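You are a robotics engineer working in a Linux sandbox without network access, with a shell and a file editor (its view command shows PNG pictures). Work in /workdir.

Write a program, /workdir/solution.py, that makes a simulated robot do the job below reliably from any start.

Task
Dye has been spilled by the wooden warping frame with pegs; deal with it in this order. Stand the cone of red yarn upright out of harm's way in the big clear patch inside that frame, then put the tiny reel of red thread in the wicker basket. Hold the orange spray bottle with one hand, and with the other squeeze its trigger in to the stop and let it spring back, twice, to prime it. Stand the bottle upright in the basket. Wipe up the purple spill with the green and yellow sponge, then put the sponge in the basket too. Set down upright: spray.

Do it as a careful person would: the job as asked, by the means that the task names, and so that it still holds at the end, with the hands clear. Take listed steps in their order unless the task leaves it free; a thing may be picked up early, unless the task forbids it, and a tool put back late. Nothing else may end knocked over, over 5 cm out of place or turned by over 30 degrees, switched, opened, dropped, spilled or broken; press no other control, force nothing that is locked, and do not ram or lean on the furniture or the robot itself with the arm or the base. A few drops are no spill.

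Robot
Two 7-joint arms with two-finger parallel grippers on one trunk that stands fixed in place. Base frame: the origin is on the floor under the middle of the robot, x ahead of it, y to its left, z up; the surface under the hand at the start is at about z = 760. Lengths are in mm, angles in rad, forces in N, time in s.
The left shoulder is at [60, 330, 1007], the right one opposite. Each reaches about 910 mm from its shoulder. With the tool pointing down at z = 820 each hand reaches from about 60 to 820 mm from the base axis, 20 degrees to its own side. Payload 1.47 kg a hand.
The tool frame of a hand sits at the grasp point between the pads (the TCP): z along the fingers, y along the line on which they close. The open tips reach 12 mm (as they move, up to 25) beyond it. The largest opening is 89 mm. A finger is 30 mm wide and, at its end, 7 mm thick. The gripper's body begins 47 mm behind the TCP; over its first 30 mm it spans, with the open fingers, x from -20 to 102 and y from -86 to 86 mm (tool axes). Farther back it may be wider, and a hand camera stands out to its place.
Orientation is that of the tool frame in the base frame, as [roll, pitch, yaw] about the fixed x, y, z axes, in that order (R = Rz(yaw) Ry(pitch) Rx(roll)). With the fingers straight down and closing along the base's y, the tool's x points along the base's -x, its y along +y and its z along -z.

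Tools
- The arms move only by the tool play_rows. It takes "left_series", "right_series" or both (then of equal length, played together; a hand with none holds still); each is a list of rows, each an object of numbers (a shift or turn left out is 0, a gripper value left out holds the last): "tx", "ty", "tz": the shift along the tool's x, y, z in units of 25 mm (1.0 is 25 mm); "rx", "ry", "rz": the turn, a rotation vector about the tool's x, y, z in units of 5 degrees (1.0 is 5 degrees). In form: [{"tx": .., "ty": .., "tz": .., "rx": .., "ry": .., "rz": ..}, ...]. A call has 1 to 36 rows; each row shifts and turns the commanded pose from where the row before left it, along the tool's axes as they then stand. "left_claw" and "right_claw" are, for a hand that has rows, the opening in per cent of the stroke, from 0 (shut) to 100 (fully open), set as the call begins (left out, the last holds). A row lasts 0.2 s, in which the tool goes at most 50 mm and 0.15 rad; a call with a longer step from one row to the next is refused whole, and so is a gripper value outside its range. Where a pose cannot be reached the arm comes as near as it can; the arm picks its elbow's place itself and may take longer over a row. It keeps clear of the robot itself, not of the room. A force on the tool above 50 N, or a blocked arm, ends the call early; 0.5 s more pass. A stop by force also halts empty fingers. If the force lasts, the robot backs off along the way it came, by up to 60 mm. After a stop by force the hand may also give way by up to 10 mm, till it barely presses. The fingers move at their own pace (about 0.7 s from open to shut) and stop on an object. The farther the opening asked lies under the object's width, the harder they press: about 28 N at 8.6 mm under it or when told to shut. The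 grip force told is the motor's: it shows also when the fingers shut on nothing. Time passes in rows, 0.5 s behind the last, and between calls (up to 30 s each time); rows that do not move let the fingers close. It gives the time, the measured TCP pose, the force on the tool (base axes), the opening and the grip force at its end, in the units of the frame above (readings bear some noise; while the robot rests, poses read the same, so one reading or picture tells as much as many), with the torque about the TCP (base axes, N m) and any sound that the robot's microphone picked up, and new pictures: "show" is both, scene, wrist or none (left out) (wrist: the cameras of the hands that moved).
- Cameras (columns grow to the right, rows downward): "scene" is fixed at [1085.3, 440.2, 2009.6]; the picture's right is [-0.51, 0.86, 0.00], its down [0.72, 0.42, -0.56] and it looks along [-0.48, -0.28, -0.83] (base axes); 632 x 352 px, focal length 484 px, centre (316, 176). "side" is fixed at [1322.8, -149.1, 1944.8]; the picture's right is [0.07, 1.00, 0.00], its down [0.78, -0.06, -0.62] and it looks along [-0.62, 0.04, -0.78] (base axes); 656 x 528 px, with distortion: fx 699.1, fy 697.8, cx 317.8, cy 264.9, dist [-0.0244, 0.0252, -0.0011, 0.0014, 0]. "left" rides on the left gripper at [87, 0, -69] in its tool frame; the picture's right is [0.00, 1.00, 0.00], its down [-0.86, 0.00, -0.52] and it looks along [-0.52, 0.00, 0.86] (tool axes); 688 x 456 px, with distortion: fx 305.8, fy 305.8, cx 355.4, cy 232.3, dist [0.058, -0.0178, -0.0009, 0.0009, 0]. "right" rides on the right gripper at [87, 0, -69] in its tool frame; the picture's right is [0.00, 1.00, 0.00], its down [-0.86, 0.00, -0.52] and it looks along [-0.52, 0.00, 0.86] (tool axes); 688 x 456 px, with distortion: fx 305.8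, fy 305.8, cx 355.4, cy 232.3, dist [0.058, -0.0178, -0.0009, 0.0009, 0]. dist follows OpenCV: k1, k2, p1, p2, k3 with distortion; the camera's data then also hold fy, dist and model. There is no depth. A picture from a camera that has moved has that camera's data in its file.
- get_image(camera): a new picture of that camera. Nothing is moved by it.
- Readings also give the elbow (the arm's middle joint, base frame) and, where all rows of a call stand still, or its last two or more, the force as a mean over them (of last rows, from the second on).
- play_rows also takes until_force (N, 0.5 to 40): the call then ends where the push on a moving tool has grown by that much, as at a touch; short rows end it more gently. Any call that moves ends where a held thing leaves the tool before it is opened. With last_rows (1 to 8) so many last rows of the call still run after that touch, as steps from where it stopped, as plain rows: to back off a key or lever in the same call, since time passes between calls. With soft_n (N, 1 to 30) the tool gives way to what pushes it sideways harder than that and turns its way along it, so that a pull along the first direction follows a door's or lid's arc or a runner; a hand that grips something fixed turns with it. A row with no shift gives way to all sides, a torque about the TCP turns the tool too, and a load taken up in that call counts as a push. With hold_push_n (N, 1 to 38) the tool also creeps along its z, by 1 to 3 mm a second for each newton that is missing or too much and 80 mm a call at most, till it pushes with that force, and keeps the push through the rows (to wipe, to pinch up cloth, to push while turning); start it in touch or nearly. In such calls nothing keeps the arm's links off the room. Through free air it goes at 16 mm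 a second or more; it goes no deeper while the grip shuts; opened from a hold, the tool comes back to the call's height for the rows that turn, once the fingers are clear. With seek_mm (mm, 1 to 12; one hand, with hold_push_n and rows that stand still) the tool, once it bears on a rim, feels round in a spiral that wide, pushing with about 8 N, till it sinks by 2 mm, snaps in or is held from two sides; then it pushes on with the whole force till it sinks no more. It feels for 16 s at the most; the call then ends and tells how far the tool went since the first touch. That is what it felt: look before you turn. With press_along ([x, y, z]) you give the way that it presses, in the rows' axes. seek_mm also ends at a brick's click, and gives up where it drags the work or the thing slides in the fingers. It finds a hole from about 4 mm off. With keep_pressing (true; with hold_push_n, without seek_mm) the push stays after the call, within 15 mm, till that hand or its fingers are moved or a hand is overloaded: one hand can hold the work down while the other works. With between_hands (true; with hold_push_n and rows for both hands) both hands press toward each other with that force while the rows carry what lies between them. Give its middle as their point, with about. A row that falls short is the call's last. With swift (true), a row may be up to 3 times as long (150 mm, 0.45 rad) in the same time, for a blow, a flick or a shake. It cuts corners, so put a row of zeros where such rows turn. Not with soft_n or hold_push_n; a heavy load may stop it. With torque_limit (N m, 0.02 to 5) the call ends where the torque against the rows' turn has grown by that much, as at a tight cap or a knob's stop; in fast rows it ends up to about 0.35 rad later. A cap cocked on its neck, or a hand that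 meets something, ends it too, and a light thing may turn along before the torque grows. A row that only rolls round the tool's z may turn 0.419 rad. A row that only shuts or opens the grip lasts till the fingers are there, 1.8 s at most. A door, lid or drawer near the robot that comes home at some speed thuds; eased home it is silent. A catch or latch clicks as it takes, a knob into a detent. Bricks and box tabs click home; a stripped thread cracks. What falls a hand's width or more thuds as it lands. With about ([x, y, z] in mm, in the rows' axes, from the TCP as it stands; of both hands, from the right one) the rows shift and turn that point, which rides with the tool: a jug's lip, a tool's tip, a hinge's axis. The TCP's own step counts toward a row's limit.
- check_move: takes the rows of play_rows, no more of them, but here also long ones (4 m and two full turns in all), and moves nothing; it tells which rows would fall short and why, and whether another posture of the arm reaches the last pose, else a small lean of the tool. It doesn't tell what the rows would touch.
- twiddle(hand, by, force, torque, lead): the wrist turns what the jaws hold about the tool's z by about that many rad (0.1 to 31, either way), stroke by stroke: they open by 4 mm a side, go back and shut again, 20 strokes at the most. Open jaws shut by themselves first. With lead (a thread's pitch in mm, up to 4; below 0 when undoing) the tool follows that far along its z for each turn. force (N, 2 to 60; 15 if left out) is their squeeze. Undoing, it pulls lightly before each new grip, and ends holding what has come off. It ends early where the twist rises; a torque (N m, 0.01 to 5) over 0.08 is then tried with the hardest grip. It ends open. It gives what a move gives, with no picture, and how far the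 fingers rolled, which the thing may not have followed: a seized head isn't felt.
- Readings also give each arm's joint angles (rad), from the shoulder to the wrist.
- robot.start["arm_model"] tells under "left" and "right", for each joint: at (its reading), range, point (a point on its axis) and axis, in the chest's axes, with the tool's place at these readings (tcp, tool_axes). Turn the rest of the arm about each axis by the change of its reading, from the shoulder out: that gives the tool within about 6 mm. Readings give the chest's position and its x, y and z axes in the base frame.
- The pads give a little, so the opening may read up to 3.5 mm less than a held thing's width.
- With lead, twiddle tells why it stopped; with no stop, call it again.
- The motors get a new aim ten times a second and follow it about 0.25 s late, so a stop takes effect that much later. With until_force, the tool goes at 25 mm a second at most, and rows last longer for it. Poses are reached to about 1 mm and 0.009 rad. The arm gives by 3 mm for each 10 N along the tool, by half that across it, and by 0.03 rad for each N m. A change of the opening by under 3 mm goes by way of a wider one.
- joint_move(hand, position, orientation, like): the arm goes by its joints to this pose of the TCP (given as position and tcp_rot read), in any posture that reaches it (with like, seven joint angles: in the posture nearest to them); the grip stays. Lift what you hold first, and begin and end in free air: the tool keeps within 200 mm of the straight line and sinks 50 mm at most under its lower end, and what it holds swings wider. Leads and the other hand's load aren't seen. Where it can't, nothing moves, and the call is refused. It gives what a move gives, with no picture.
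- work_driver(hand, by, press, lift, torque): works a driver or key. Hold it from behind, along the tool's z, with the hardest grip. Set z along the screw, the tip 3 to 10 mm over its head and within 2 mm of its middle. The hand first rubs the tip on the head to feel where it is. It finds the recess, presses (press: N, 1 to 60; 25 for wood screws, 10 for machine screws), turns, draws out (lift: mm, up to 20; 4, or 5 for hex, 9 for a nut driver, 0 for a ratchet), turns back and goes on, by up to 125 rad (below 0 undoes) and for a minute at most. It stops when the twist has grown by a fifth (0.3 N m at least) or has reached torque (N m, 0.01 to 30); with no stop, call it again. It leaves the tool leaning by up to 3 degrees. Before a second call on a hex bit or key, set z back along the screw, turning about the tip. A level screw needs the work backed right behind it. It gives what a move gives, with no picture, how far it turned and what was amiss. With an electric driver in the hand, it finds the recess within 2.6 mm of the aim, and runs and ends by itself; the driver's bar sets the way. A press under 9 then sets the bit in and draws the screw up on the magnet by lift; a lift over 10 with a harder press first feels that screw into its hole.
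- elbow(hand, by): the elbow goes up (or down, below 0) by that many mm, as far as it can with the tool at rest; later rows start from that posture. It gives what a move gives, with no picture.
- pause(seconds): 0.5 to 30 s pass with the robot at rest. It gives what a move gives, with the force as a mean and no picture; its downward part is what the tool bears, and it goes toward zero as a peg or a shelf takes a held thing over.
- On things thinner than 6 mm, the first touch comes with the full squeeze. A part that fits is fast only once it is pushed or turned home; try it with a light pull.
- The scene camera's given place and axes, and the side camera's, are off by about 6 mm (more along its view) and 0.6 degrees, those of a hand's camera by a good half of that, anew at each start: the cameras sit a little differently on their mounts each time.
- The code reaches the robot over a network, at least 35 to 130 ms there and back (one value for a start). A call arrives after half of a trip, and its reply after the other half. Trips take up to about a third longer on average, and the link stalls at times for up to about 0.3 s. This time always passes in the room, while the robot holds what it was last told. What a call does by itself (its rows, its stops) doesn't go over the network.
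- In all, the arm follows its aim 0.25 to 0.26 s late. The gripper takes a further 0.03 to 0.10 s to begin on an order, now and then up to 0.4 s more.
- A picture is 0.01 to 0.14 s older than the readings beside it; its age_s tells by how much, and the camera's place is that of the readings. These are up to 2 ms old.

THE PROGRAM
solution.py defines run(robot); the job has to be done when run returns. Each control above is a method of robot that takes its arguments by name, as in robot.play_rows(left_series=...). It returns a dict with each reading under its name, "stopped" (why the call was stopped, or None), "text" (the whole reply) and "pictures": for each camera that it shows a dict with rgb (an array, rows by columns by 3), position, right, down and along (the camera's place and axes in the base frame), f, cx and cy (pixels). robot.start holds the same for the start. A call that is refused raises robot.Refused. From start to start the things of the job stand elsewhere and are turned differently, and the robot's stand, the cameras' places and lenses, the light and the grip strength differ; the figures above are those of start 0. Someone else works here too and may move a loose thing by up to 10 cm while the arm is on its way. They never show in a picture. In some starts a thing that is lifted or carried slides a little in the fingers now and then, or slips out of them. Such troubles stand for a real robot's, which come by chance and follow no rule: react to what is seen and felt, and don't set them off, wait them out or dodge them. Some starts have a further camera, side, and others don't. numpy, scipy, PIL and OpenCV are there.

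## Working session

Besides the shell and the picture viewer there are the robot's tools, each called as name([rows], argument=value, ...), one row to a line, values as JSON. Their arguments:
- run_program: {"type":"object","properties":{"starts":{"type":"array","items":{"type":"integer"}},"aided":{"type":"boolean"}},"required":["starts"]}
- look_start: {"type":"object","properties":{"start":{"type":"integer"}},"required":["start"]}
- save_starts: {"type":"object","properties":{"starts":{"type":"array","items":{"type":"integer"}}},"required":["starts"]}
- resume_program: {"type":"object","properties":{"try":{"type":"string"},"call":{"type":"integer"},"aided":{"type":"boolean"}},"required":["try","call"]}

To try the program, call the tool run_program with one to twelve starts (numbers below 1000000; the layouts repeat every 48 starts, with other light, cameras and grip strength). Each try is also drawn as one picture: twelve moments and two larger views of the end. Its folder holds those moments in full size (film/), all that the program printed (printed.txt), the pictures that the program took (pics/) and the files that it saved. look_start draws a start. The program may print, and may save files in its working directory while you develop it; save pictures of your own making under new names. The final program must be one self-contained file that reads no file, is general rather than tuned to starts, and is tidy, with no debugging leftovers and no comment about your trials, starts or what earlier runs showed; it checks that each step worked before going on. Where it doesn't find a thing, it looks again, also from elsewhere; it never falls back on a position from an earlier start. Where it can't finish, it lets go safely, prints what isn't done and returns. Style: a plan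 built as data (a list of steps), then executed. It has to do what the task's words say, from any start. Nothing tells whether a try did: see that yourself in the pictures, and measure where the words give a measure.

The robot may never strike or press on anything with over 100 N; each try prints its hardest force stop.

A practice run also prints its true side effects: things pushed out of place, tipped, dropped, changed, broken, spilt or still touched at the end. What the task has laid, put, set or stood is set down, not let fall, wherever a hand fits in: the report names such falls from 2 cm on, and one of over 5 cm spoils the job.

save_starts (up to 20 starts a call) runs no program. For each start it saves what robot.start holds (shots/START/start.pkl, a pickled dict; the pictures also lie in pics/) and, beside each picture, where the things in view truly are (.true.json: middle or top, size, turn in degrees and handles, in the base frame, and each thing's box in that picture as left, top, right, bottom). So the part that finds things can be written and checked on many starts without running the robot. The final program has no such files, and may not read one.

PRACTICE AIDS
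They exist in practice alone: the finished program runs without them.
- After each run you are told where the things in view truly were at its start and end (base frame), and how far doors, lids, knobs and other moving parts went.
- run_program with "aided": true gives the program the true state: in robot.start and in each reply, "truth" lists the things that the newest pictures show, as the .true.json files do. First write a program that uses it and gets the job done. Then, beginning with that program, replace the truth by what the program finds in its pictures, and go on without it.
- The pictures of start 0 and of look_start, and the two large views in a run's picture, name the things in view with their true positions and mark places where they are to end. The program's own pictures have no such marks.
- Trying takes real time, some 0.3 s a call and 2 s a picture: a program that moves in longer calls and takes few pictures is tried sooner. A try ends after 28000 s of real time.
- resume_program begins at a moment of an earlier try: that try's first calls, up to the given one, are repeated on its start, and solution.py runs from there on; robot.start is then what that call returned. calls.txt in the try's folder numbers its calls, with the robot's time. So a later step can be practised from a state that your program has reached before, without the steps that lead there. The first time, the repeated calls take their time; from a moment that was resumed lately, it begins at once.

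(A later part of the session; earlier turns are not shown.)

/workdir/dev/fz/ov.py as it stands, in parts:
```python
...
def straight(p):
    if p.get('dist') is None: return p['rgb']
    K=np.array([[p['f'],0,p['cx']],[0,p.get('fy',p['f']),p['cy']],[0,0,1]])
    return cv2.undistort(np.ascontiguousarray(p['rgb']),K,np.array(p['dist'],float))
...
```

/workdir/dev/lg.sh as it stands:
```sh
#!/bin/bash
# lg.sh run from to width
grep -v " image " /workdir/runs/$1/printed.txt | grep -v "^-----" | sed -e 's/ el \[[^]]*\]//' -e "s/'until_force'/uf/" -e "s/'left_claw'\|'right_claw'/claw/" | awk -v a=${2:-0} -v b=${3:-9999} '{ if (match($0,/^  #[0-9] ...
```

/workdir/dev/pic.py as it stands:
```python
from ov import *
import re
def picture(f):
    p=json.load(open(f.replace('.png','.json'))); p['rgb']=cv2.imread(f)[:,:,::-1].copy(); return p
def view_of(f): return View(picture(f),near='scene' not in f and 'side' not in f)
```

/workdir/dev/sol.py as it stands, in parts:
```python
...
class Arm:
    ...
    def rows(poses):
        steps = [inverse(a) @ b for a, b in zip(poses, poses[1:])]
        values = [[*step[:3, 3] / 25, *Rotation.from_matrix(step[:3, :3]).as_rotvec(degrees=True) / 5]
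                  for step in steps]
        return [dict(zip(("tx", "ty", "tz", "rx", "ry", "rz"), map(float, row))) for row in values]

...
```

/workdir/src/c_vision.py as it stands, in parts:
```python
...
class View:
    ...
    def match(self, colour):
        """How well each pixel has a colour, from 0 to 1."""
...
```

run_program(starts=[184,1093,1005,1049,1003,1059,1027,1097])

```text
start 184: the program ran to its end; ended at 635 s after 328 calls; force stops 0; side effects: none; picture: runs/039_start184/film.png
truly, at the start (base frame, mm): small yarn cone middle [500.0, 54.0, 847.0], turned -151.0 degrees; space inside the warping board top [750.0, 70.0, 760.0], turned -90.0 degrees; thread spool middle [400.0, -312.0, 781.0], turned 158.0 degrees; wicker basket middle [351.0, 260.0, 805.0], turned -179.0 degrees; stain remover spray middle [480.0, -277.0, 872.0], turned 71.0 degrees; stain remover spray trigger middle [470.0, -306.0, 940.0], turned to -0.0 degrees (shut 0.0, open 20.0); basket top [351.0, 260.0, 768.0], turned -179.0 degrees; sponge middle [327.0, 28.0, 776.0]; taut yarn hank middle [626.0, -50.0, 813.0], turned -90.0 degrees
truly, at the end (base frame, mm): small yarn cone middle [752.0, 57.0, 847.0], turned -135.0 degrees; thread spool middle [403.0, 219.0, 789.0], turned 78.0 degrees; wicker basket middle [345.0, 260.0, 805.0], turned -178.0 degrees; stain remover spray middle [301.0, 281.0, 880.0], turned 43.0 degrees; stain remover spray trigger middle [279.0, 260.0, 948.0], turned to -0.0 degrees (shut 0.0, open 20.0); sponge middle [366.0, 237.0, 809.0]; yarn scale tare button middle [594.0, 705.0, 781.0], slid to -0.0 (shut 0.0, open 2.0)
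truly, parts that move: stain remover spray trigger turns from 0 (shut) to 20 (open) degrees: -0 at the start, -0 to 20 on the way, -0 at the end; yarn scale tare button slides from 0 (shut) to 2 (open) mm: -0 at the start, -0 to -0 on the way, -0 at the end
-----------------------------------------------------------------------------------------------------------------------------------------------------------------------------------------------------------------------------------------------------------------------------------------------------------------------------------------------------------------------------------------------------------------------------------------------------------------------------------------------------------------------------------------------------------------------------------------------------------------------------------------------------------------------------------------------------------------------------------------------------------------------------------------------------------------------------------------------------------------------------------------------------------------------------------------------------------------------------------------------------------------------------------------------------------------------------------------------------------------------------------------------------------------------------------------------------------------------------------------------------------------------------------------------------------------------------------------------------------------------------------------------------------------------------------------------------------------------------------------------------------------------------------------------------------------------------------------------------------------------------------------------------------------------------------------------------------------------------------------------------------------------------------------------------------------------------------------------------------------------------------------------------------------------------------------------------------------------------------------------------------------------------------------------------------------------------------------------------------------------------------------------------------------------------------------------------------------------------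---------------------------------------------------------
#170 the sponge met something on its way down | #181 the sponge met something on its way down | #216 the sponge met something on its way down | #227 the sponge met something on its way down | #261 the sponge met something on its way down | #312 the left hand touched something | #328 The job is done.

start 1093: the program ran to its end; ended at 427 s after 218 calls; force stops 0; side effects: none; picture: runs/039_start1093/film.png
truly, at the start (base frame, mm): small yarn cone middle [455.0, 35.0, 847.0], turned 68.0 degrees; space inside the warping board top [750.0, 70.0, 760.0], turned -90.0 degrees; thread spool middle [334.0, -257.0, 781.0], turned 175.0 degrees; wicker basket middle [376.0, 251.0, 805.0], turned 80.0 degrees; stain remover spray middle [469.0, -517.0, 872.0], turned 112.0 degrees; stain remover spray trigger middle [481.0, -545.0, 940.0], turned to -0.0 degrees (shut 0.0, open 20.0); basket top [376.0, 251.0, 768.0], turned 80.0 degrees; sponge middle [311.0, 32.0, 776.0]; taut yarn hank middle [626.0, -50.0, 813.0], turned -90.0 degrees
truly, at the end (base frame, mm): small yarn cone middle [737.0, 50.0, 848.0], turned 83.0 degrees; space inside the warping board top [750.0, 70.0, 760.0], turned -90.0 degrees; thread spool middle [411.0, 202.0, 789.0], turned 179.0 degrees; wicker basket middle [376.0, 251.0, 805.0], turned 80.0 degrees; stain remover spray middle [344.0, 212.0, 880.0], turned 125.0 degrees; stain remover spray trigger middle [362.0, 187.0, 948.0], turned to -0.0 degrees (shut 0.0, open 20.0); basket top [376.0, 251.0, 768.0], turned 80.0 degrees; sponge middle [399.0, 261.0, 784.0]
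truly, parts that move: stain remover spray trigger turns from 0 (shut) to 20 (open) degrees: -0 at the start, -0 to 20 on the way, -0 at the end; yarn scale tare button slides from 0 (shut) to 2 (open) mm: -0 at the start, -0 to -0 on the way, -0 at the end
-----------------------------------------------------------------------------------------------------------------------------------------------------------------------------------------------------------------------------------------------------------------------------------------------------------------------------------------------------------------------------------------------------------------------------------------------------------------------------------------------------------------------------------------------------------------------------------------------------------------------------------------------------------------------------------------------------------------------------------------------------------------------------------------------------------------------------------------------------------------------------------------------------------------------------------------------------------------------------------------------------------------------------------------------------------------------------------------------------------------------------------------------------------------------------------------------------------------------------------------------------------------------------------------------------------------------------------------------------------------------------------------------------------------------------------------------------------------------------------------------------------------------------------------------------------------------------------------------------------------------------------------------------------------------------------------------------------------------------------------------------------------------------------------------------------------------------------------------------------------------------------------------------------------------------------------------------------------------------------------------------------------------------------------------------------------------------------------------------------------------------------------------------------------------------------------------------------------------------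------------------------------------------------------------------------------------------------------------------------------------------------------------------------------------------------------------------------------------------------------------------------------------------------------
#114 the trigger did not go to its stop | #218 The job is done.

start 1005: the program ran to its end; ended at 379 s after 190 calls; force stops 0; side effects: none; picture: runs/039_start1005/film.png
truly, at the start (base frame, mm): small yarn cone middle [499.0, 102.0, 847.0], turned -32.0 degrees; space inside the warping board top [800.0, 120.0, 760.0], turned -90.0 degrees; thread spool middle [459.0, -124.0, 781.0], turned 9.0 degrees; wicker basket middle [392.0, 309.0, 805.0], turned 167.0 degrees; stain remover spray middle [374.0, -283.0, 872.0], turned 6.0 degrees; stain remover spray trigger middle [344.0, -286.0, 940.0], turned to -0.0 degrees (shut 0.0, open 20.0); basket top [392.0, 309.0, 768.0], turned 167.0 degrees; sponge middle [351.0, 57.0, 776.0]; taut yarn hank middle [676.0, 0.0, 813.0], turned -90.0 degrees
truly, at the end (base frame, mm): small yarn cone middle [789.0, 97.0, 847.0], turned -18.0 degrees; space inside the warping board top [800.0, 120.0, 760.0], turned -90.0 degrees; thread spool middle [422.0, 263.0, 789.0], turned -3.0 degrees; wicker basket middle [392.0, 308.0, 805.0], turned 167.0 degrees; stain remover spray middle [355.0, 272.0, 880.0], turned 123.0 degrees; stain remover spray trigger middle [372.0, 246.0, 948.0], turned to -0.0 degrees (shut 0.0, open 20.0); basket top [392.0, 308.0, 768.0], turned 167.0 degrees; sponge middle [414.0, 323.0, 784.0]
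truly, parts that move: stain remover spray trigger turns from 0 (shut) to 20 (open) degrees: -0 at the start, -0 to 20 on the way, -0 at the end
----------------------------------------------------------------------------------------------------------------------------------------------------------------------------------------------------------------------------------------------------------------------------------------------------------------------------------------------------------------------------------------------------------------------------------------------------------------------------------------------------------------------------------------------------------------------------------------------------------------------------------------------------------------------------------------------------------------------------------------------------------------------------------------------------------------------------------------------------------------------------------------------------------------------------------------------------------------------------------------------------------------------------------------------------------------------------------------------------------------------------------------------------------------------------------------------------------------------------------------------------------------------------------------------------------------------------------------------------------------------------------------------------------------------------------------------------------------------------------------------------------------------------------------------------------------------------------------------------------------------------------------------------------------------------------------------------------------------------------------------------------------------------------------------------------------------------------------------------------------------------------------------------------------------------------------------------------------------------------------------------------------------------------------------------------------------------------------------------------------------------------------------------------------------------------------------------------------------------------------------------------------------------------------------------------------------------------------------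-------------------------------------------------------------------------------------------------------------------------------------------------------------------------------------------------------------------------------
#190 The job is done.

start 1049: the program ran to its end; ended at 409 s after 212 calls; force stops 0; side effects: none; picture: runs/039_start1049/film.png
truly, at the start (base frame, mm): small yarn cone middle [525.0, 125.0, 847.0], turned -8.0 degrees; space inside the warping board top [800.0, 120.0, 760.0], turned -90.0 degrees; thread spool middle [462.0, -191.0, 781.0], turned 151.0 degrees; wicker basket middle [388.0, 307.0, 805.0], turned -173.0 degrees; stain remover spray middle [440.0, -316.0, 872.0], turned -178.0 degrees; stain remover spray trigger middle [471.0, -315.0, 940.0], turned to -0.0 degrees (shut 0.0, open 20.0); basket top [388.0, 307.0, 768.0], turned -173.0 degrees; sponge middle [388.0, -41.0, 776.0]; taut yarn hank middle [676.0, 0.0, 813.0], turned -90.0 degrees
truly, at the end (base frame, mm): small yarn cone middle [794.0, 109.0, 847.0], turned 27.0 degrees; space inside the warping board top [800.0, 120.0, 760.0], turned -90.0 degrees; thread spool middle [350.0, 261.0, 789.0], turned 81.0 degrees; wicker basket middle [388.0, 309.0, 805.0], turned -173.0 degrees; stain remover spray middle [354.0, 348.0, 880.0], turned -129.0 degrees; stain remover spray trigger middle [373.0, 372.0, 948.0], turned to -0.0 degrees (shut 0.0, open 20.0); basket top [388.0, 309.0, 768.0], turned -173.0 degrees; sponge middle [410.0, 293.0, 784.0]
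truly, parts that move: stain remover spray trigger turns from 0 (shut) to 20 (open) degrees: -0 at the start, -0 to 20 on the way, -0 at the end
----------------------------------------------------------------------------------------------------------------------------------------------------------------------------------------------------------------------------------------------------------------------------------------------------------------------------------------------------------------------------------------------------------------------------------------------------------------------------------------------------------------------------------------------------------------------------------------------------------------------------------------------------------------------------------------------------------------------------------------------------------------------------------------------------------------------------------------------------------------------------------------------------------------------------------------------------------------------------------------------------------------------------------------------------------------------------------------------------------------------------------------------------------------------------------------------------------------------------------------------------------------------------------------------------------------------------------------------------------------------------------------------------------------------------------------------------------------------------------------------------------------------------------------------------------------------------------------------------------------------------------------------------------------------------------------------------------------------------------------------------------------------------------------------------------------------------------------------------------------------------------------------------------------------------------------------------------------------------------------------------------------------------------------------------------------------------------------------------------------------------------------------------------------------------------------------------------------------------------------------------------------------------------------------------------------------------------------------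--------------------------------------------------------------------------------
#31 the cone of red yarn touched something on its way | #82 the spray bottle slid in the fingers | #107 the spray bottle slid in the fingers | #212 The job is done.

start 1003: the program ran to its end; ended at 433 s after 222 calls; force stops 0; side effects: none; picture: runs/039_start1003/film.png
truly, at the start (base frame, mm): small yarn cone middle [407.0, 5.0, 847.0], turned -115.0 degrees; space inside the warping board top [700.0, 70.0, 760.0], turned -90.0 degrees; thread spool middle [319.0, -173.0, 781.0], turned -173.0 degrees; wicker basket middle [347.0, 201.0, 805.0], turned 5.0 degrees; stain remover spray middle [404.0, -322.0, 872.0], turned 67.0 degrees; stain remover spray trigger middle [391.0, -350.0, 940.0], turned to -0.0 degrees (shut 0.0, open 20.0); basket top [347.0, 201.0, 768.0], turned 5.0 degrees; sponge middle [250.0, -170.0, 776.0]; taut yarn hank middle [576.0, -50.0, 813.0], turned -90.0 degrees
truly, at the end (base frame, mm): small yarn cone middle [689.0, 24.0, 847.0], turned -86.0 degrees; space inside the warping board top [700.0, 70.0, 760.0], turned -90.0 degrees; thread spool middle [372.0, 245.0, 789.0], turned 56.0 degrees; wicker basket middle [335.0, 200.0, 805.0], turned 4.0 degrees; stain remover spray middle [302.0, 213.0, 880.0], turned -126.0 degrees; stain remover spray trigger middle [320.0, 238.0, 948.0], turned to -0.0 degrees (shut 0.0, open 20.0); basket top [335.0, 200.0, 768.0], turned 4.0 degrees; sponge middle [365.0, 182.0, 806.0]; yarn scale tare button middle [544.0, 705.0, 781.0], slid to -0.0 (shut 0.0, open 2.0)
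truly, parts that move: stain remover spray trigger turns from 0 (shut) to 20 (open) degrees: -0 at the start, -0 to 20 on the way, -0 at the end; yarn scale tare button slides from 0 (shut) to 2 (open) mm: -0 at the start, -0 to -0 on the way, -0 at the end
-----------------------------------------------------------------------------------------------------------------------------------------------------------------------------------------------------------------------------------------------------------------------------------------------------------------------------------------------------------------------------------------------------------------------------------------------------------------------------------------------------------------------------------------------------------------------------------------------------------------------------------------------------------------------------------------------------------------------------------------------------------------------------------------------------------------------------------------------------------------------------------------------------------------------------------------------------------------------------------------------------------------------------------------------------------------------------------------------------------------------------------------------------------------------------------------------------------------------------------------------------------------------------------------------------------------------------------------------------------------------------------------------------------------------------------------------------------------------------------------------------------------------------------------------------------------------------------------------------------------------------------------------------------------------------------------------------------------------------------------------------------------------------------------------------------------------------------------------------------------------------------------------------------------------------------------------------------------------------------------------------------------------------------------------------------------------------------------------------------------------------------------------------------------------------------------------------------------------------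------------------------------------------------------------------------------------------------------------------------------------------------------------------------------------------------------------------------------------------------------------------------------------------
#123 the spray bottle met something on its way down | #222 The job is done.

start 1059: the program ran to its end; ended at 375 s after 188 calls; force stops 0; side effects: none; picture: runs/039_start1059/film.png
truly, at the start (base frame, mm): small yarn cone middle [554.0, 41.0, 847.0], turned -59.0 degrees; space inside the warping board top [800.0, 70.0, 760.0], turned -90.0 degrees; thread spool middle [393.0, 93.0, 781.0], turned 64.0 degrees; wicker basket middle [383.0, 254.0, 805.0], turned -180.0 degrees; stain remover spray middle [476.0, -368.0, 872.0], turned 63.0 degrees; stain remover spray trigger middle [462.0, -395.0, 940.0], turned to -0.0 degrees (shut 0.0, open 20.0); basket top [383.0, 254.0, 768.0], turned -180.0 degrees; sponge middle [411.0, -175.0, 776.0]
truly, at the end (base frame, mm): small yarn cone middle [793.0, 52.0, 848.0], turned -44.0 degrees; space inside the warping board top [800.0, 70.0, 760.0], turned -90.0 degrees; thread spool middle [343.0, 219.0, 789.0], turned -169.0 degrees; wicker basket middle [380.0, 253.0, 805.0], turned -180.0 degrees; stain remover spray middle [336.0, 278.0, 880.0], turned 45.0 degrees; stain remover spray trigger middle [314.0, 256.0, 948.0], turned to -0.0 degrees (shut 0.0, open 20.0); basket top [380.0, 253.0, 768.0], turned -180.0 degrees; sponge middle [398.0, 233.0, 784.0]
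truly, parts that move: stain remover spray trigger turns from 0 (shut) to 20 (open) degrees: -0 at the start, -0 to 20 on the way, -0 at the end
----------------------------------------------------------------------------------------------------------------------------------------------------------------------------------------------------------------------------------------------------------------------------------------------------------------------------------------------------------------------------------------------------------------------------------------------------------------------------------------------------------------------------------------------------------------------------------------------------------------------------------------------------------------------------------------------------------------------------------------------------------------------------------------------------------------------------------------------------------------------------------------------------------------------------------------------------------------------------------------------------------------------------------------------------------------------------------------------------------------------------------------------------------------------------------------------------------------------------------------------------------------------------------------------------------------------------------------------------------------------------------------------------------------------------------------------------------------------------------------------------------------------------------------------------------------------------------------------------------------------------------------------------------------------------------------------------------------------------------------------------------------------------------------------------------------------------------------------------------------------------------------------------------------------------------------------------------------------------------------------------------------------------------------------------------------------------------------------------------------------------------------------------------------------------------------------------------------------------------------------------------------------------------------------------------------------------------------------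-------------------------------------------------------------------------------------------------------------------------------------------------------------------------------------------------------------------------------
#188 The job is done.

start 1027: the program ran to its end; ended at 349 s after 177 calls; force stops 0; side effects: none; picture: runs/039_start1027/film.png
truly, at the start (base frame, mm): small yarn cone middle [532.0, 14.0, 847.0], turned 148.0 degrees; space inside the warping board top [800.0, 70.0, 760.0], turned -90.0 degrees; thread spool middle [376.0, -279.0, 781.0], turned 134.0 degrees; wicker basket middle [461.0, 257.0, 805.0], turned 72.0 degrees; stain remover spray middle [440.0, -247.0, 872.0], turned -96.0 degrees; stain remover spray trigger middle [443.0, -216.0, 940.0], turned to -0.0 degrees (shut 0.0, open 20.0); basket top [461.0, 257.0, 768.0], turned 72.0 degrees; sponge middle [382.0, -1.0, 776.0]
truly, at the end (base frame, mm): small yarn cone middle [789.0, 42.0, 847.0], turned 162.0 degrees; space inside the warping board top [800.0, 70.0, 760.0], turned -90.0 degrees; thread spool middle [488.0, 212.0, 789.0], turned 102.0 degrees; wicker basket middle [461.0, 257.0, 805.0], turned 72.0 degrees; stain remover spray middle [414.0, 241.0, 880.0], turned -63.0 degrees; stain remover spray trigger middle [400.0, 268.0, 948.0], turned to -0.0 degrees (shut 0.0, open 20.0); basket top [461.0, 257.0, 768.0], turned 72.0 degrees; sponge middle [485.0, 270.0, 784.0]
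truly, parts that move: stain remover spray trigger turns from 0 (shut) to 20 (open) degrees: -0 at the start, -0 to 20 on the way, -0 at the end
----------------------------------------------------------------------------------------------------------------------------------------------------------------------------------------------------------------------------------------------------------------------------------------------------------------------------------------------------------------------------------------------------------------------------------------------------------------------------------------------------------------------------------------------------------------------------------------------------------------------------------------------------------------------------------------------------------------------------------------------------------------------------------------------------------------------------------------------------------------------------------------------------------------------------------------------------------------------------------------------------------------------------------------------------------------------------------------------------------------------------------------------------------------------------------------------------------------------------------------------------------------------------------------------------------------------------------------------------------------------------------------------------------------------------------------------------------------------------------------------------------------------------------------------------------------------------------------------------------------------------------------------------------------------------------------------------------------------------------------------------------------------------------------------------------------------------------------------------------------------------------------------------------------------------------------------------------------------------------------------------------------------------------------------------------------------------------------------------------------------------------------------------------------------------------------------------------------------------------------------------------------------------------------------------------------------------------------------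-------------------------------------------------------------------------------------------------------------------------------------------------------------------------------------------------------------------------------
#177 The job is done.

start 1097: the program ran to its end; ended at 433 s after 229 calls; force stops 0; side effects: none; picture: runs/039_start1097/film.png
truly, at the start (base frame, mm): small yarn cone middle [525.0, 125.0, 847.0], turned -8.0 degrees; space inside the warping board top [800.0, 120.0, 760.0], turned -90.0 degrees; thread spool middle [462.0, -191.0, 781.0], turned 151.0 degrees; wicker basket middle [388.0, 307.0, 805.0], turned -173.0 degrees; stain remover spray middle [440.0, -316.0, 872.0], turned -178.0 degrees; stain remover spray trigger middle [471.0, -315.0, 940.0], turned to -0.0 degrees (shut 0.0, open 20.0); basket top [388.0, 307.0, 768.0], turned -173.0 degrees; sponge middle [388.0, -41.0, 776.0]
truly, at the end (base frame, mm): small yarn cone middle [784.0, 94.0, 847.0], turned 22.0 degrees; space inside the warping board top [800.0, 120.0, 760.0], turned -90.0 degrees; thread spool middle [348.0, 261.0, 789.0], turned 80.0 degrees; wicker basket middle [388.0, 307.0, 805.0], turned -173.0 degrees; stain remover spray middle [343.0, 325.0, 880.0], turned 54.0 degrees; stain remover spray trigger middle [325.0, 300.0, 948.0], turned to -0.0 degrees (shut 0.0, open 20.0); basket top [388.0, 307.0, 768.0], turned -173.0 degrees; sponge middle [409.0, 290.0, 784.0]
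truly, parts that move: stain remover spray trigger turns from 0 (shut) to 20 (open) degrees: -0 at the start, -0 to 20 on the way, -0 at the end
----------------------------------------------------------------------------------------------------------------------------------------------------------------------------------------------------------------------------------------------------------------------------------------------------------------------------------------------------------------------------------------------------------------------------------------------------------------------------------------------------------------------------------------------------------------------------------------------------------------------------------------------------------------------------------------------------------------------------------------------------------------------------------------------------------------------------------------------------------------------------------------------------------------------------------------------------------------------------------------------------------------------------------------------------------------------------------------------------------------------------------------------------------------------------------------------------------------------------------------------------------------------------------------------------------------------------------------------------------------------------------------------------------------------------------------------------------------------------------------------------------------------------------------------------------------------------------------------------------------------------------------------------------------------------------------------------------------------------------------------------------------------------------------------------------------------------------------------------------------------------------------------------------------------------------------------------------------------------------------------------------------------------------------------------------------------------------------------------------------------------------------------------------------------------------------------------------------------------------------------------------------------------------------------------------------------------------------------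---------------------------------------------------------------------------------------------------------------------------------
#84 the spray bottle slid in the fingers | #134 the spray bottle slipped out of the fingers | #229 The job is done.
```

```bash
cd /workdir/dev; sort -k2 -n mem.txt | head -2; sort -k3 -n mem.txt | tail -1; cat sheet.py; python3 sheet.py '039_*'; ./lg.sh 039_start184 95 232 175 | grep -v "\[move <travel\]"
```

```text
00:56:11 2201 251140
00:56:26 2382 243556
00:56:11 2201 251140
import sys,glob,numpy as np,cv2
runs=sorted(glob.glob('/workdir/runs/'+sys.argv[1]))
tiles=[]
for r in runs:
    f=sorted(glob.glob(r+'/film/*.png'))
    a,b=cv2.imread(f[0]),cv2.imread(f[-1])
    h,w=a.shape[:2]
    crop=lambda im: cv2.resize(im[int(h*.2):int(h*.92),int(w*.25):int(w*.85)],(320,214),interpolation=cv2.INTER_AREA)
    t=np.hstack([crop(a),crop(b)]); cv2.putText(t,r.split('start')[-1],(4,16),0,.6,(0,255,255),2); tiles.append(t)
while len(tiles)%2: tiles.append(np.zeros_like(tiles[0]))
cv2.imwrite('/workdir/dev/r.png',np.vstack([np.hstack(tiles[i:i+2]) for i in range(0,len(tiles),2)]))
 #96 t=192 l 9r {uf: 6.0} at [496,21,973] tilt 10 w 70.1 g 0 F [-0.2,-0.7,0.2] [move <feel] 
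 look ('left',) 0.4s: bottle[489,16,872]; basket[345,263,804]; sponge[323,25,776]; reel[379,236,790] 
 #98 t=194 l 2r {claw: 0.0} at [496,20,974] tilt 10 w 23.9 g 28 F [0.0,-1.4,0.5] [fingers <take] 
 #99 t=195 l 3r at [496,21,990] tilt 10 w 23.9 g 28 F [-0.4,0.4,-6.1] [move <take_for] 
 #101 t=201 r 2r {claw: 100.0} at [348,-510,1100] tilt 0 w 88.3 g 0 F [0.3,-1.1,1.0] [fingers] 
 #102 t=206 r 20r at [431,-133,930] tilt 91 w 88.3 g 0 F [0.0,-0.6,1.0] [move] 
 refit d[0,0,0] a0
 refit d[4,0,3] a0
 #104 t=208 r 2r at [430,-109,935] tilt 90 w 88.3 g 0 F [-0.3,-0.7,0.0] [move] 
 #105 t=211 r 13r {uf: 6.0} at [427,-50,935] tilt 90 w 88.3 g 0 F [0.8,0.8,0.1] [move <feel] 
 #106 t=212 r 3r at [434,-47,936] tilt 90 w 88.3 g 0 F [-0.4,-0.8,-0.9] [move] 
 #107 t=214 r 2r {claw: 0.0} at [434,-50,935] tilt 90 w 53.0 g 28 F [-0.7,-4.3,-0.3] [fingers <stroke] heard: click
 #108 t=215 r 2r {claw: 87.6} at [434,-48,936] tilt 90 w 78.0 g 0 F [-0.6,0.1,-0.4] [fingers <stroke] 
 #110 t=219 r 2r {claw: 0.0} at [434,-50,934] tilt 90 w 52.7 g 28 F [-1.2,-5.1,-0.5] [fingers <stroke] heard: click
 #111 t=221 r 2r {claw: 87.6} at [434,-51,934] tilt 90 w 77.7 g 0 F [0.1,0.3,-0.1] [fingers <stroke] 
 #113 t=224 r 2r {claw: 100.0} at [434,-51,934] tilt 90 w 88.6 g 0 F [-0.4,0.5,-0.3] [fingers] 
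 #114 t=226 r 8r at [427,-139,933] tilt 90 w 88.6 g 0 F [0.6,-0.4,0.0] [move] 
 refit d[0,0,0] a0
 refit d[0,0,1] a0
 #116 t=229 r 8r at [427,-219,1103] tilt 90 w 88.6 g 0 F [0.1,0.7,-0.1] [move] 
 done cpu 5s dye 5116 patch [743,60,760]
== stand the spray bottle in the basket
 look ('left',) 0.1s: bottle*[302,292,983]; basket[342,254,804]; sponge[323,25,776]; reel[379,236,790] 
 #123 t=258 l 19r {uf: 4.0} at [303,288,994] tilt 10 w 23.9 g 28 F [1.0,0.0,-5.3] [move <lower] 
 #124 t=261 l 18r {uf: 3.0} at [304,286,982] tilt 10 w 23.9 g 28 F [0.5,-0.3,-3.7] [move <lower] TOUCH9
 #125 t=262 l 2r {claw: 78.7} at [303,287,982] tilt 10 w 70.4 g 0 F [0.9,0.0,0.7] [fingers <let_go] 
 #126 t=264 l 4r at [303,288,1030] tilt 10 w 70.4 g 0 F [0.8,0.8,1.1] [move <back_off] 
 look ('left',) 0.1s: bottle[298,281,880]; basket[337,254,804]; sponge[323,25,776]; reel[377,232,790] 
 done cpu 1s dye 5116 patch [743,60,760]
== wipe up the spill
 look ('right',) 0.1s: basket[337,254,804]; sponge[323,25,776]; reel[377,232,790] 
 look ('left',) 0.1s: bottle[298,281,880]; basket[337,254,804]; reel[377,232,790] 
 look ('scene','left','right') 0.5s: cone[743,60,847]; bottle[298,281,880]; basket[337,254,804]; sponge[323,25,776]; reel[377,232,790] 
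 #138 t=282 r 2r {claw: 94.4} at [352,-510,1101] tilt 0 w 83.5 g 0 F [-0.1,0.0,0.0] [fingers <take] 
 look ('right',) 0.1s: sponge[324,33,776] 
 #141 t=288 r 1r at [325,32,1030] tilt 0 w 83.5 g 0 F [0.2,0.8,0.0] [move <come_to] 
 #142 t=296 r 36r {uf: 6.0} at [326,31,850] tilt 0 w 83.5 g 0 F [-0.4,0.7,0.7] [move <feel] 
 #143 t=297 r 3r {uf: 6.0} at [325,32,835] tilt 0 w 83.5 g 0 F [0.3,0.0,0.8] [move <feel] 
 look ('right',) 0.1s: sponge[324,31,776] 
 #145 t=300 r 10r {uf: 6.0} at [325,30,790] tilt 0 w 83.5 g 0 F [-0.1,-0.1,-0.1] [move <feel] 
 look ('right',) 0.1s: sponge[324,31,776] 
 #147 t=301 r 1r {uf: 6.0} at [324,31,792] tilt 0 w 83.5 g 0 F [-0.2,-0.6,-0.3] [move <feel] 
 #148 t=302 r 2r {claw: 40.4} at [326,32,795] tilt 1 w 40.1 g 10 F [-0.7,-1.4,5.4] [fingers <take] 
 #149 t=303 r 3r at [325,31,809] tilt 0 w 39.2 g 8 F [-0.3,-0.8,0.1] [move <take_for] 
 #151 t=310 r 17r {uf: 3.0} at [463,-43,800] tilt 0 w 39.2 g 9 F [-0.5,-0.4,1.5] [move] TOUCH10
 #152 t=313 r 14r {'hold_push_n': 6.0} at [528,-157,794] tilt 0 w 39.5 g 10 F [-2.5,2.1,5.1] [move] 
 #153 t=315 r 3r {'hold_push_n': 6.0} at [510,-172,794] tilt 1 w 39.5 g 10 F [1.3,2.6,5.5] [move] 
 #154 t=318 r 14r {'hold_push_n': 6.0} at [441,-58,793] tilt 1 w 40.0 g 10 F [1.8,-3.7,6.3] [move] 
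 #155 t=322 r 14r {'hold_push_n': 6.0} at [504,-165,793] tilt 0 w 39.7 g 10 F [-2.2,3.5,5.9] [move] 
 #156 t=323 r 3r {'hold_push_n': 6.0} at [526,-162,793] tilt 0 w 39.7 g 10 F [-3.4,-1.1,6.4] [move] 
 #157 t=326 r 14r {'hold_push_n': 6.0} at [466,-45,794] tilt 1 w 39.5 g 10 F [1.8,-2.9,5.4] [move] 
 #158 t=328 r 5r at [463,-44,830] tilt 0 w 39.2 g 8 F [0.8,0.1,-0.2] [move] 
 refit d[3,1,-7] a0
 look ('right',) 0.1s: sponge*[448,-119,937] sl15 HOLD CHANGED 
 look ('left',) 0.2s: bottle[298,281,880]; basket[337,254,804]; sponge*[448,-119,937] sl15; reel[377,232,790] 
 done cpu 6s dye 0 patch [743,60,760]
== put the sponge in the basket
 look ('right',) 0.2s: basket[348,262,804]; sponge*[354,240,1037] sl8; reel[381,235,790] 
 #168 t=351 r 36r {uf: 4.0} at [374,239,876] tilt 8 w 39.2 g 8 F [0.3,0.7,0.3] [move <lower] 
 #169 t=353 r 7r {uf: 4.0} at [373,239,850] tilt 8 w 39.5 g 9 F [-0.3,0.4,2.0] [move <lower] TOUCH7
 #170 t=358 r 21r at [374,244,1052] tilt 8 w 39.3 g 8 F [0.6,-0.6,-0.4] [move <lower] 
put the sponge in the basket: the sponge met something on its way down
 look ('scene','left','right') 0.4s: cone[743,60,847]; bottle[298,281,880]; basket[348,262,804]; sponge*[372,245,1028] sl8; reel[379,236,790] 
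 look ('right',) 0.1s: basket[348,262,804]; sponge*[371,247,1029] sl8; reel[380,236,790] 
 #179 t=374 r 36r {uf: 4.0} at [373,244,880] tilt 8 w 39.3 g 8 F [0.3,-0.1,0.1] [move <lower] 
 #180 t=376 r 7r {uf: 4.0} at [375,243,849] tilt 8 w 39.4 g 9 F [-0.1,0.7,2.0] [move <lower] TOUCH7
 #181 t=381 r 21r at [371,247,1052] tilt 8 w 39.2 g 8 F [-0.1,0.1,-0.6] [move <lower] 
put the sponge in the basket: the sponge met something on its way down
 look ('scene','left','right') 0.4s: cone[743,60,847]; bottle[298,281,880]; basket[348,262,804]; sponge*[369,248,1028] sl8; reel[378,236,790] 
 look ('right',) 0.1s: sponge*[396,18,792] 
 #190 t=393 r 18r {uf: 3.0} at [398,13,800] tilt 0 w 39.2 g 9 F [-0.3,0.4,1.1] [move <lower] TOUCH10
 #191 t=395 r 2r {claw: 94.4} at [398,12,800] tilt 0 w 84.4 g 0 F [0.2,0.3,-0.1] [fingers <let_go] 
 #192 t=397 r 7r at [397,12,857] tilt 0 w 84.4 g 0 F [0.5,-0.1,0.1] [move <leave] 
 #194 t=400 r 12r at [399,10,1031] tilt 0 w 84.4 g 0 F [0.0,0.7,-0.2] [move <back_off] 
 look ('right',) 0.1s: basket[348,262,804]; sponge[398,16,776]; reel[378,236,790] 
 #198 t=409 l 2r {claw: 94.4} at [350,512,1100] tilt 0 w 84.3 g 0 F [0.2,0.0,0.3] [fingers <take] 
 look ('left',) 0.1s: sponge[398,14,776] 
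 #201 t=414 l 1r at [400,16,1030] tilt 10 w 84.3 g 0 F [-0.9,-0.7,-0.1] [move <come_to] 
 #202 t=422 l 36r {uf: 6.0} at [403,15,850] tilt 10 w 84.3 g 0 F [-0.8,-0.1,-0.8] [move <feel] 
 #203 t=423 l 3r {uf: 6.0} at [401,18,835] tilt 10 w 84.3 g 0 F [-0.7,0.6,0.5] [move <feel] 
 look ('left',) 0.1s: sponge[396,16,776] 
 #205 t=426 l 9r {uf: 6.0} at [399,16,792] tilt 10 w 84.3 g 0 F [0.4,0.7,-0.4] [move <feel] 
 look ('left',) 0.1s: sponge[396,14,776] 
 #207 t=427 l 2r {claw: 40.4} at [401,15,795] tilt 10 w 39.6 g 10 F [-0.1,0.6,6.4] [fingers <take] 
 #208 t=428 l 3r at [399,16,808] tilt 10 w 38.7 g 8 F [-0.3,0.4,-1.1] [move <take_for] 
 look ('left',) 0.2s: basket[336,272,804]; sponge*[370,237,1043]; reel[375,237,790] 
 #214 t=448 l 36r {uf: 4.0} at [363,255,873] tilt 10 w 38.7 g 8 F [-0.6,-0.8,-0.5] [move <lower] 
 #215 t=450 l 7r {uf: 4.0} at [363,256,848] tilt 10 w 39.3 g 10 F [1.4,-0.4,2.7] [move <lower] TOUCH7
 #216 t=455 l 21r at [362,254,1049] tilt 10 w 38.8 g 8 F [0.5,-0.2,-0.4] [move <lower] 
put the sponge in the basket: the sponge met something on its way down
 look ('scene','left','right') 0.4s: cone[743,60,847]; bottle[298,281,880]; basket[336,272,804]; sponge*[360,255,1033]; reel[374,236,790] 
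 look ('left',) 0.2s: basket[336,271,804]; sponge*[360,255,1033]; reel[374,236,790] 
 #225 t=469 l 36r {uf: 4.0} at [356,248,875] tilt 10 w 38.8 g 8 F [0.0,-0.2,-0.1] [move <lower] 
 #226 t=471 l 7r {uf: 4.0} at [358,248,849] tilt 10 w 39.5 g 9 F [0.0,-0.4,1.6] [move <lower] TOUCH7
 #227 t=476 l 21r at [359,251,1048] tilt 10 w 38.4 g 8 F [-0.8,-0.1,-0.1] [move <lower] 
put the sponge in the basket: the sponge met something on its way down
 look ('scene','left','right') 0.4s: cone[743,60,847]; bottle[298,281,880]; basket[336,271,804]; sponge*[357,252,1033]; reel[375,236,790] 
 look ('left',) 0.1s: sponge*[400,16,789] 
```

View /workdir/dev/r.png

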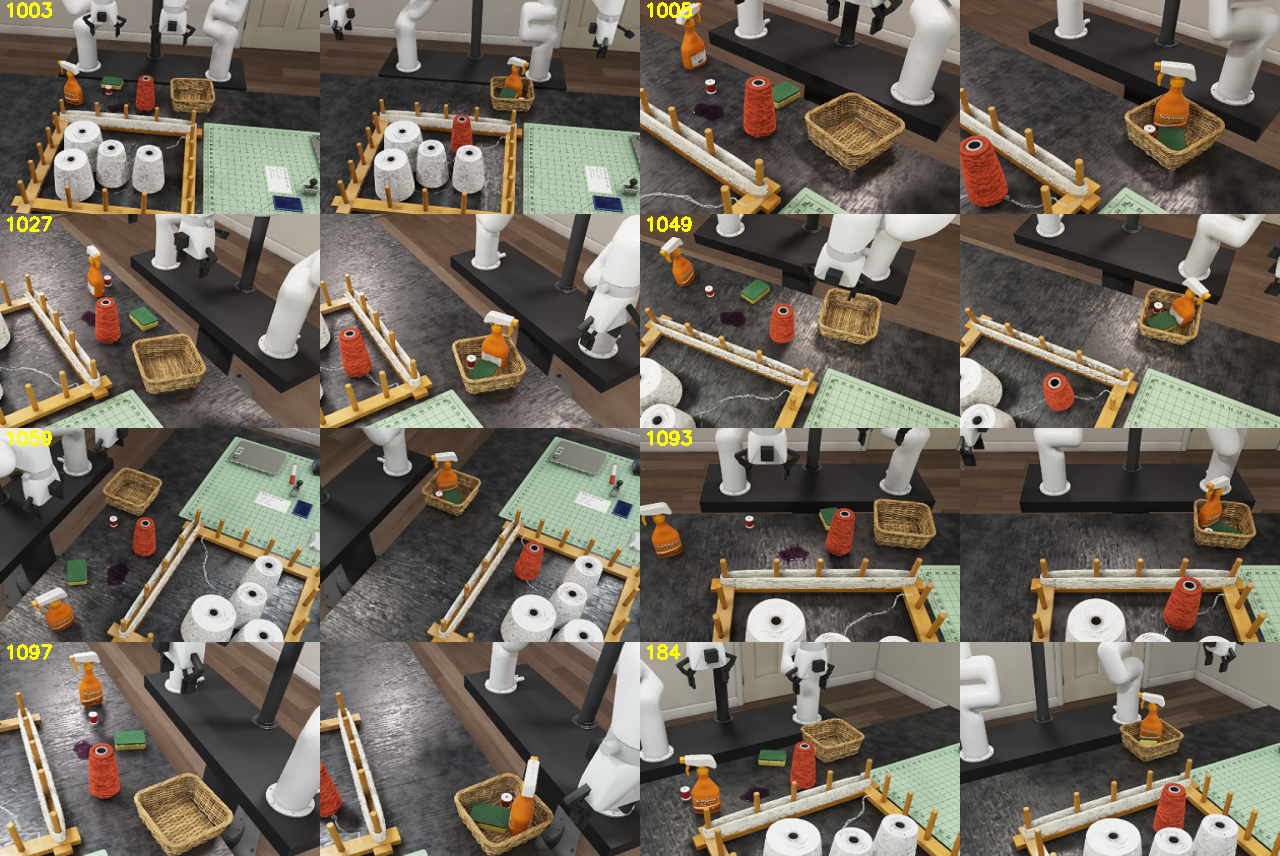

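```bash
cd /workdir/dev; ./lg.sh 039_start184 38 92 175 | grep -v "\[move <travel\]" | grep -v "feel\]\|come_to\]"; ./lg.sh 039_start184 255 330 175 | grep -v "\[move <travel\]" | grep -v "feel\] $\|come_to\]"| tail -32; ls ../runs/039_start184/pics/*left.png | sed 's/.*\///' | tr '\n' ' '
```

```text
 #41 t=90 r 2r {claw: 67.4} at [350,-510,1099] tilt 0 w 60.0 g 0 F [-1.0,0.2,0.2] [fingers <take] 
 look ('right',) 0.1s: bottle[478,-275,872]; reel[397,-308,782] 
 look ('right',) 0.1s: reel[397,-310,782] 
 look ('right',) 0.1s: reel[397,-310,782] 
 #50 t=109 r 2r {claw: 0.0} at [395,-314,806] tilt 20 w 27.1 g 28 F [-0.5,-0.6,0.4] [fingers <take] 
 #51 t=110 r 3r at [394,-314,824] tilt 20 w 27.1 g 28 F [-0.1,0.2,0.6] [move <take_for] 
 look ('right',) 0.4s: basket[353,262,804]; sponge[329,29,776]; reel*[373,231,835] 
 #57 t=123 r 7r {uf: 4.0} at [381,232,830] tilt 20 w 27.1 g 28 F [0.6,-0.4,-0.3] [move <lower] 
 #58 t=125 r 19r {uf: 3.0} at [380,234,814] tilt 20 w 27.1 g 28 F [0.2,1.2,1.2] [move <lower] TOUCH10
 #59 t=127 r 2r {claw: 44.9} at [379,232,814] tilt 20 w 40.0 g 0 F [0.1,0.0,0.0] [fingers <let_go] 
 #60 t=130 r 15r at [379,231,1030] tilt 19 w 40.0 g 0 F [0.5,0.5,-0.1] [move <back_off] 
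 look ('right',) 0.1s: basket[353,262,804]; sponge[329,29,776]; reel[386,235,790] 
 done cpu 2s dye 5116 patch [743,60,760]
== prime the spray bottle
 look ('scene','left','right') 0.4s: cone[743,60,847]; bottle[478,-275,872]; basket[353,262,804]; sponge[329,29,776]; reel[386,235,790] 
 #67 t=138 r 2r {claw: 78.7} at [354,-509,1102] tilt 0 w 69.9 g 0 F [-0.1,-0.2,-0.9] [fingers <take] 
 look ('right',) 0.1s: bottle[478,-274,872] 
 look ('right',) 0.1s: bottle[478,-274,872] 
 look ('right',) 0.1s: bottle[479,-278,872] 
 #76 t=152 r 2r {claw: 0.0} at [481,-269,975] tilt 10 w 24.3 g 27 F [1.4,-0.1,-0.3] [fingers <take] 
 #77 t=153 r 3r at [482,-271,992] tilt 10 w 24.3 g 28 F [0.5,0.3,-5.0] [move <take_for] 
 look ('right',) 0.1s: bottle*[489,16,887]; basket[353,262,804]; sponge[329,29,776]; reel[386,235,790] 
 #83 t=172 r 18r {uf: 3.0} at [496,20,975] tilt 10 w 24.3 g 28 F [-0.7,0.0,-3.8] [move <lower] TOUCH10
 #84 t=173 r 2r {claw: 78.7} at [496,20,975] tilt 10 w 69.4 g 0 F [0.6,0.5,1.5] [fingers <let_go] 
 #85 t=174 r 4r at [497,21,1030] tilt 10 w 69.4 g 0 F [-0.4,-0.1,0.1] [move <back_off] 
 look ('right',) 0.1s: bottle[492,20,872]; basket[353,262,804]; sponge[329,29,776]; reel[386,235,790] 
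 #88 elbow {'hand': 'right','by': 26.700000000000045} -> [-38,-337,1286] 
 #90 t=182 l 2r {claw: 78.7} at [350,509,1100] tilt 0 w 70.1 g 0 F [-0.3,0.1,-0.2] [fingers <take] 
 look ('left',) 0.2s: bottle[489,16,872]; basket[336,270,804]; sponge[329,29,776] 
 #277 t=567 l 2r {claw: 50.6} at [349,248,826] tilt 18 w 46.3 g 4 F [-0.2,-0.3,2.3] [fingers <leave] 
 #278 t=568 l 2r {claw: 83.1} at [350,248,825] tilt 18 w 74.0 g 0 F [0.0,0.0,-0.7] [fingers <leave] 
 #279 t=571 l 9r at [350,247,892] tilt 18 w 74.0 g 0 F [-0.5,0.0,0.3] [move <leave] 
 #281 t=574 l 13r {uf: 8.0} at [351,247,828] tilt 18 w 74.0 g 0 F [0.0,-0.5,0.0] [move <leave] 
 #282 t=576 l 2r {claw: 50.6} at [351,247,829] tilt 18 w 46.4 g 4 F [-0.1,0.0,2.3] [fingers <leave] 
 #283 t=577 l 2r {claw: 83.1} at [351,247,829] tilt 18 w 73.6 g 0 F [-0.5,-0.8,0.3] [fingers <leave] 
 #284 t=579 l 8r at [351,246,892] tilt 18 w 73.6 g 0 F [0.7,-0.3,-0.7] [move <leave] 
 #286 t=582 l 10r at [350,246,1031] tilt 18 w 73.6 g 0 F [-0.8,-0.2,-0.5] [move <back_off] 
 look ('left',) 0.8s: bottle[256,326,880]; basket[338,269,804]; sponge[371,242,784] 
 done cpu 34s dye 0 patch [743,60,760]
== see that all is still in place
 look ('scene','left','right') 2.3s: cone[743,60,847]; bottle[300,305,880]; basket[338,269,804]; sponge[357,219,776] 
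 look ('left',) 0.7s: bottle[258,320,880]; basket[334,267,804]; sponge[347,232,784] 
 #296 t=596 l 2r {claw: 78.7} at [377,260,1042] tilt 0 w 69.6 g 0 F [-0.1,-0.6,-0.5] [fingers <take] 
 look ('left',) 0.7s: basket[339,254,804]; sponge[366,230,784] 
 #299 t=601 l 1r at [265,326,1051] tilt 0 w 69.6 g 0 F [-0.1,1.0,0.0] [move <back_off] 
 look ('left',) 0.6s: basket[339,262,804]; sponge[366,230,784] 
 look ('scene','left','right') 0.7s: cone[743,60,847]; bottle[278,310,880]; basket[339,262,804]; sponge[358,222,784] 
 #306 t=607 l 2r {claw: 78.7} at [349,510,1102] tilt 0 w 69.6 g 0 F [0.8,0.6,0.6] [fingers <take] 
 look ('left',) 0.2s: bottle[278,310,880] 
 look ('left',) 0.4s: bottle[278,310,880]; sponge[363,234,784] 
 #312 t=615 l 10r {uf: 6.0} at [290,318,1004] tilt 20 w 69.6 g 0 F [0.4,0.9,-0.2] [move <feel] TOUCH8
see that all is still in place: the left hand touched something
 #313 t=616 l 2r {claw: 78.2} at [290,318,1004] tilt 20 w 69.6 g 0 F [-0.2,-0.3,-0.2] [fingers] 
 #314 t=617 l 2r at [292,319,1032] tilt 20 w 69.6 g 0 F [0.3,0.6,-0.2] [move <back_off] 
 look ('left',) 0.8s: bottle[295,285,880]; basket[333,267,804]; sponge[344,252,784] 
 look ('scene','left','right') 0.7s: cone[743,60,847]; bottle[295,285,880]; basket[333,267,804] 
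 look ('scene','left','right') 0.7s: cone[743,60,847]; bottle[295,285,880]; basket[333,267,804] 
 look ('left',) 0.3s: bottle[295,285,880]; basket[334,268,804]; sponge[344,254,784] 
 done cpu 8s dye 0 patch [743,60,760]
The job is done.
#170 the sponge met something on its way down | #181 the sponge met something on its way down | #216 the sponge met something on its way down | #227 the sponge met something o
000_left.png 008_left.png 013_left.png 017_left.png 023_left.png 026_left.png 029_left.png 035_left.png 042_left.png 046_left.png 078_left.png 110_left.png 114_left.png 116_left.png 143_left.png 150_left.png 156_left.png 159_left.png 189_left.png 200_left.png 212_left.png 230_left.png 234_left.png 236_left.png 242_left.png 250_left.png 254_left.png 261_left.png 265_left.png 271_left.png 273_left.png 277_left.png 282_left.png 284_left.png 289_left.png 297_left.png 301_left.png 309_left.png 315_left.png 320_left.png 322_left.png 325_left.png 329_left.png 333_left.png 335_left.png 338_left.png 343_left.png 346_left.png 352_left.png 355_left.png 358_left.png 362_left.png 
```

```bash
cd /workdir/dev; cat > q55.py <<'E'
from pic import *
import sys
run=sys.argv[1]; cols=sys.argv[2].split(','); rows=[]
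for n in sys.argv[3:]:
    f=f'/workdir/runs/{run}/pics/{n}.png'; v=view_of(f); im=straight(picture(f))[:,:,::-1]
    m=np.dstack([v.match(c) for c in cols][::-1])*255
    rows.append(np.vstack([cv2.resize(a.astype(np.uint8),(516,342),interpolation=cv2.INTER_AREA) for a in (im,m)]))
cv2.imwrite('r.png',np.hstack(rows))
E
python3 q55.py 039_start184 orange,wicker,yellow 156_left 325_left 333_left
```

```text
(no output)
```

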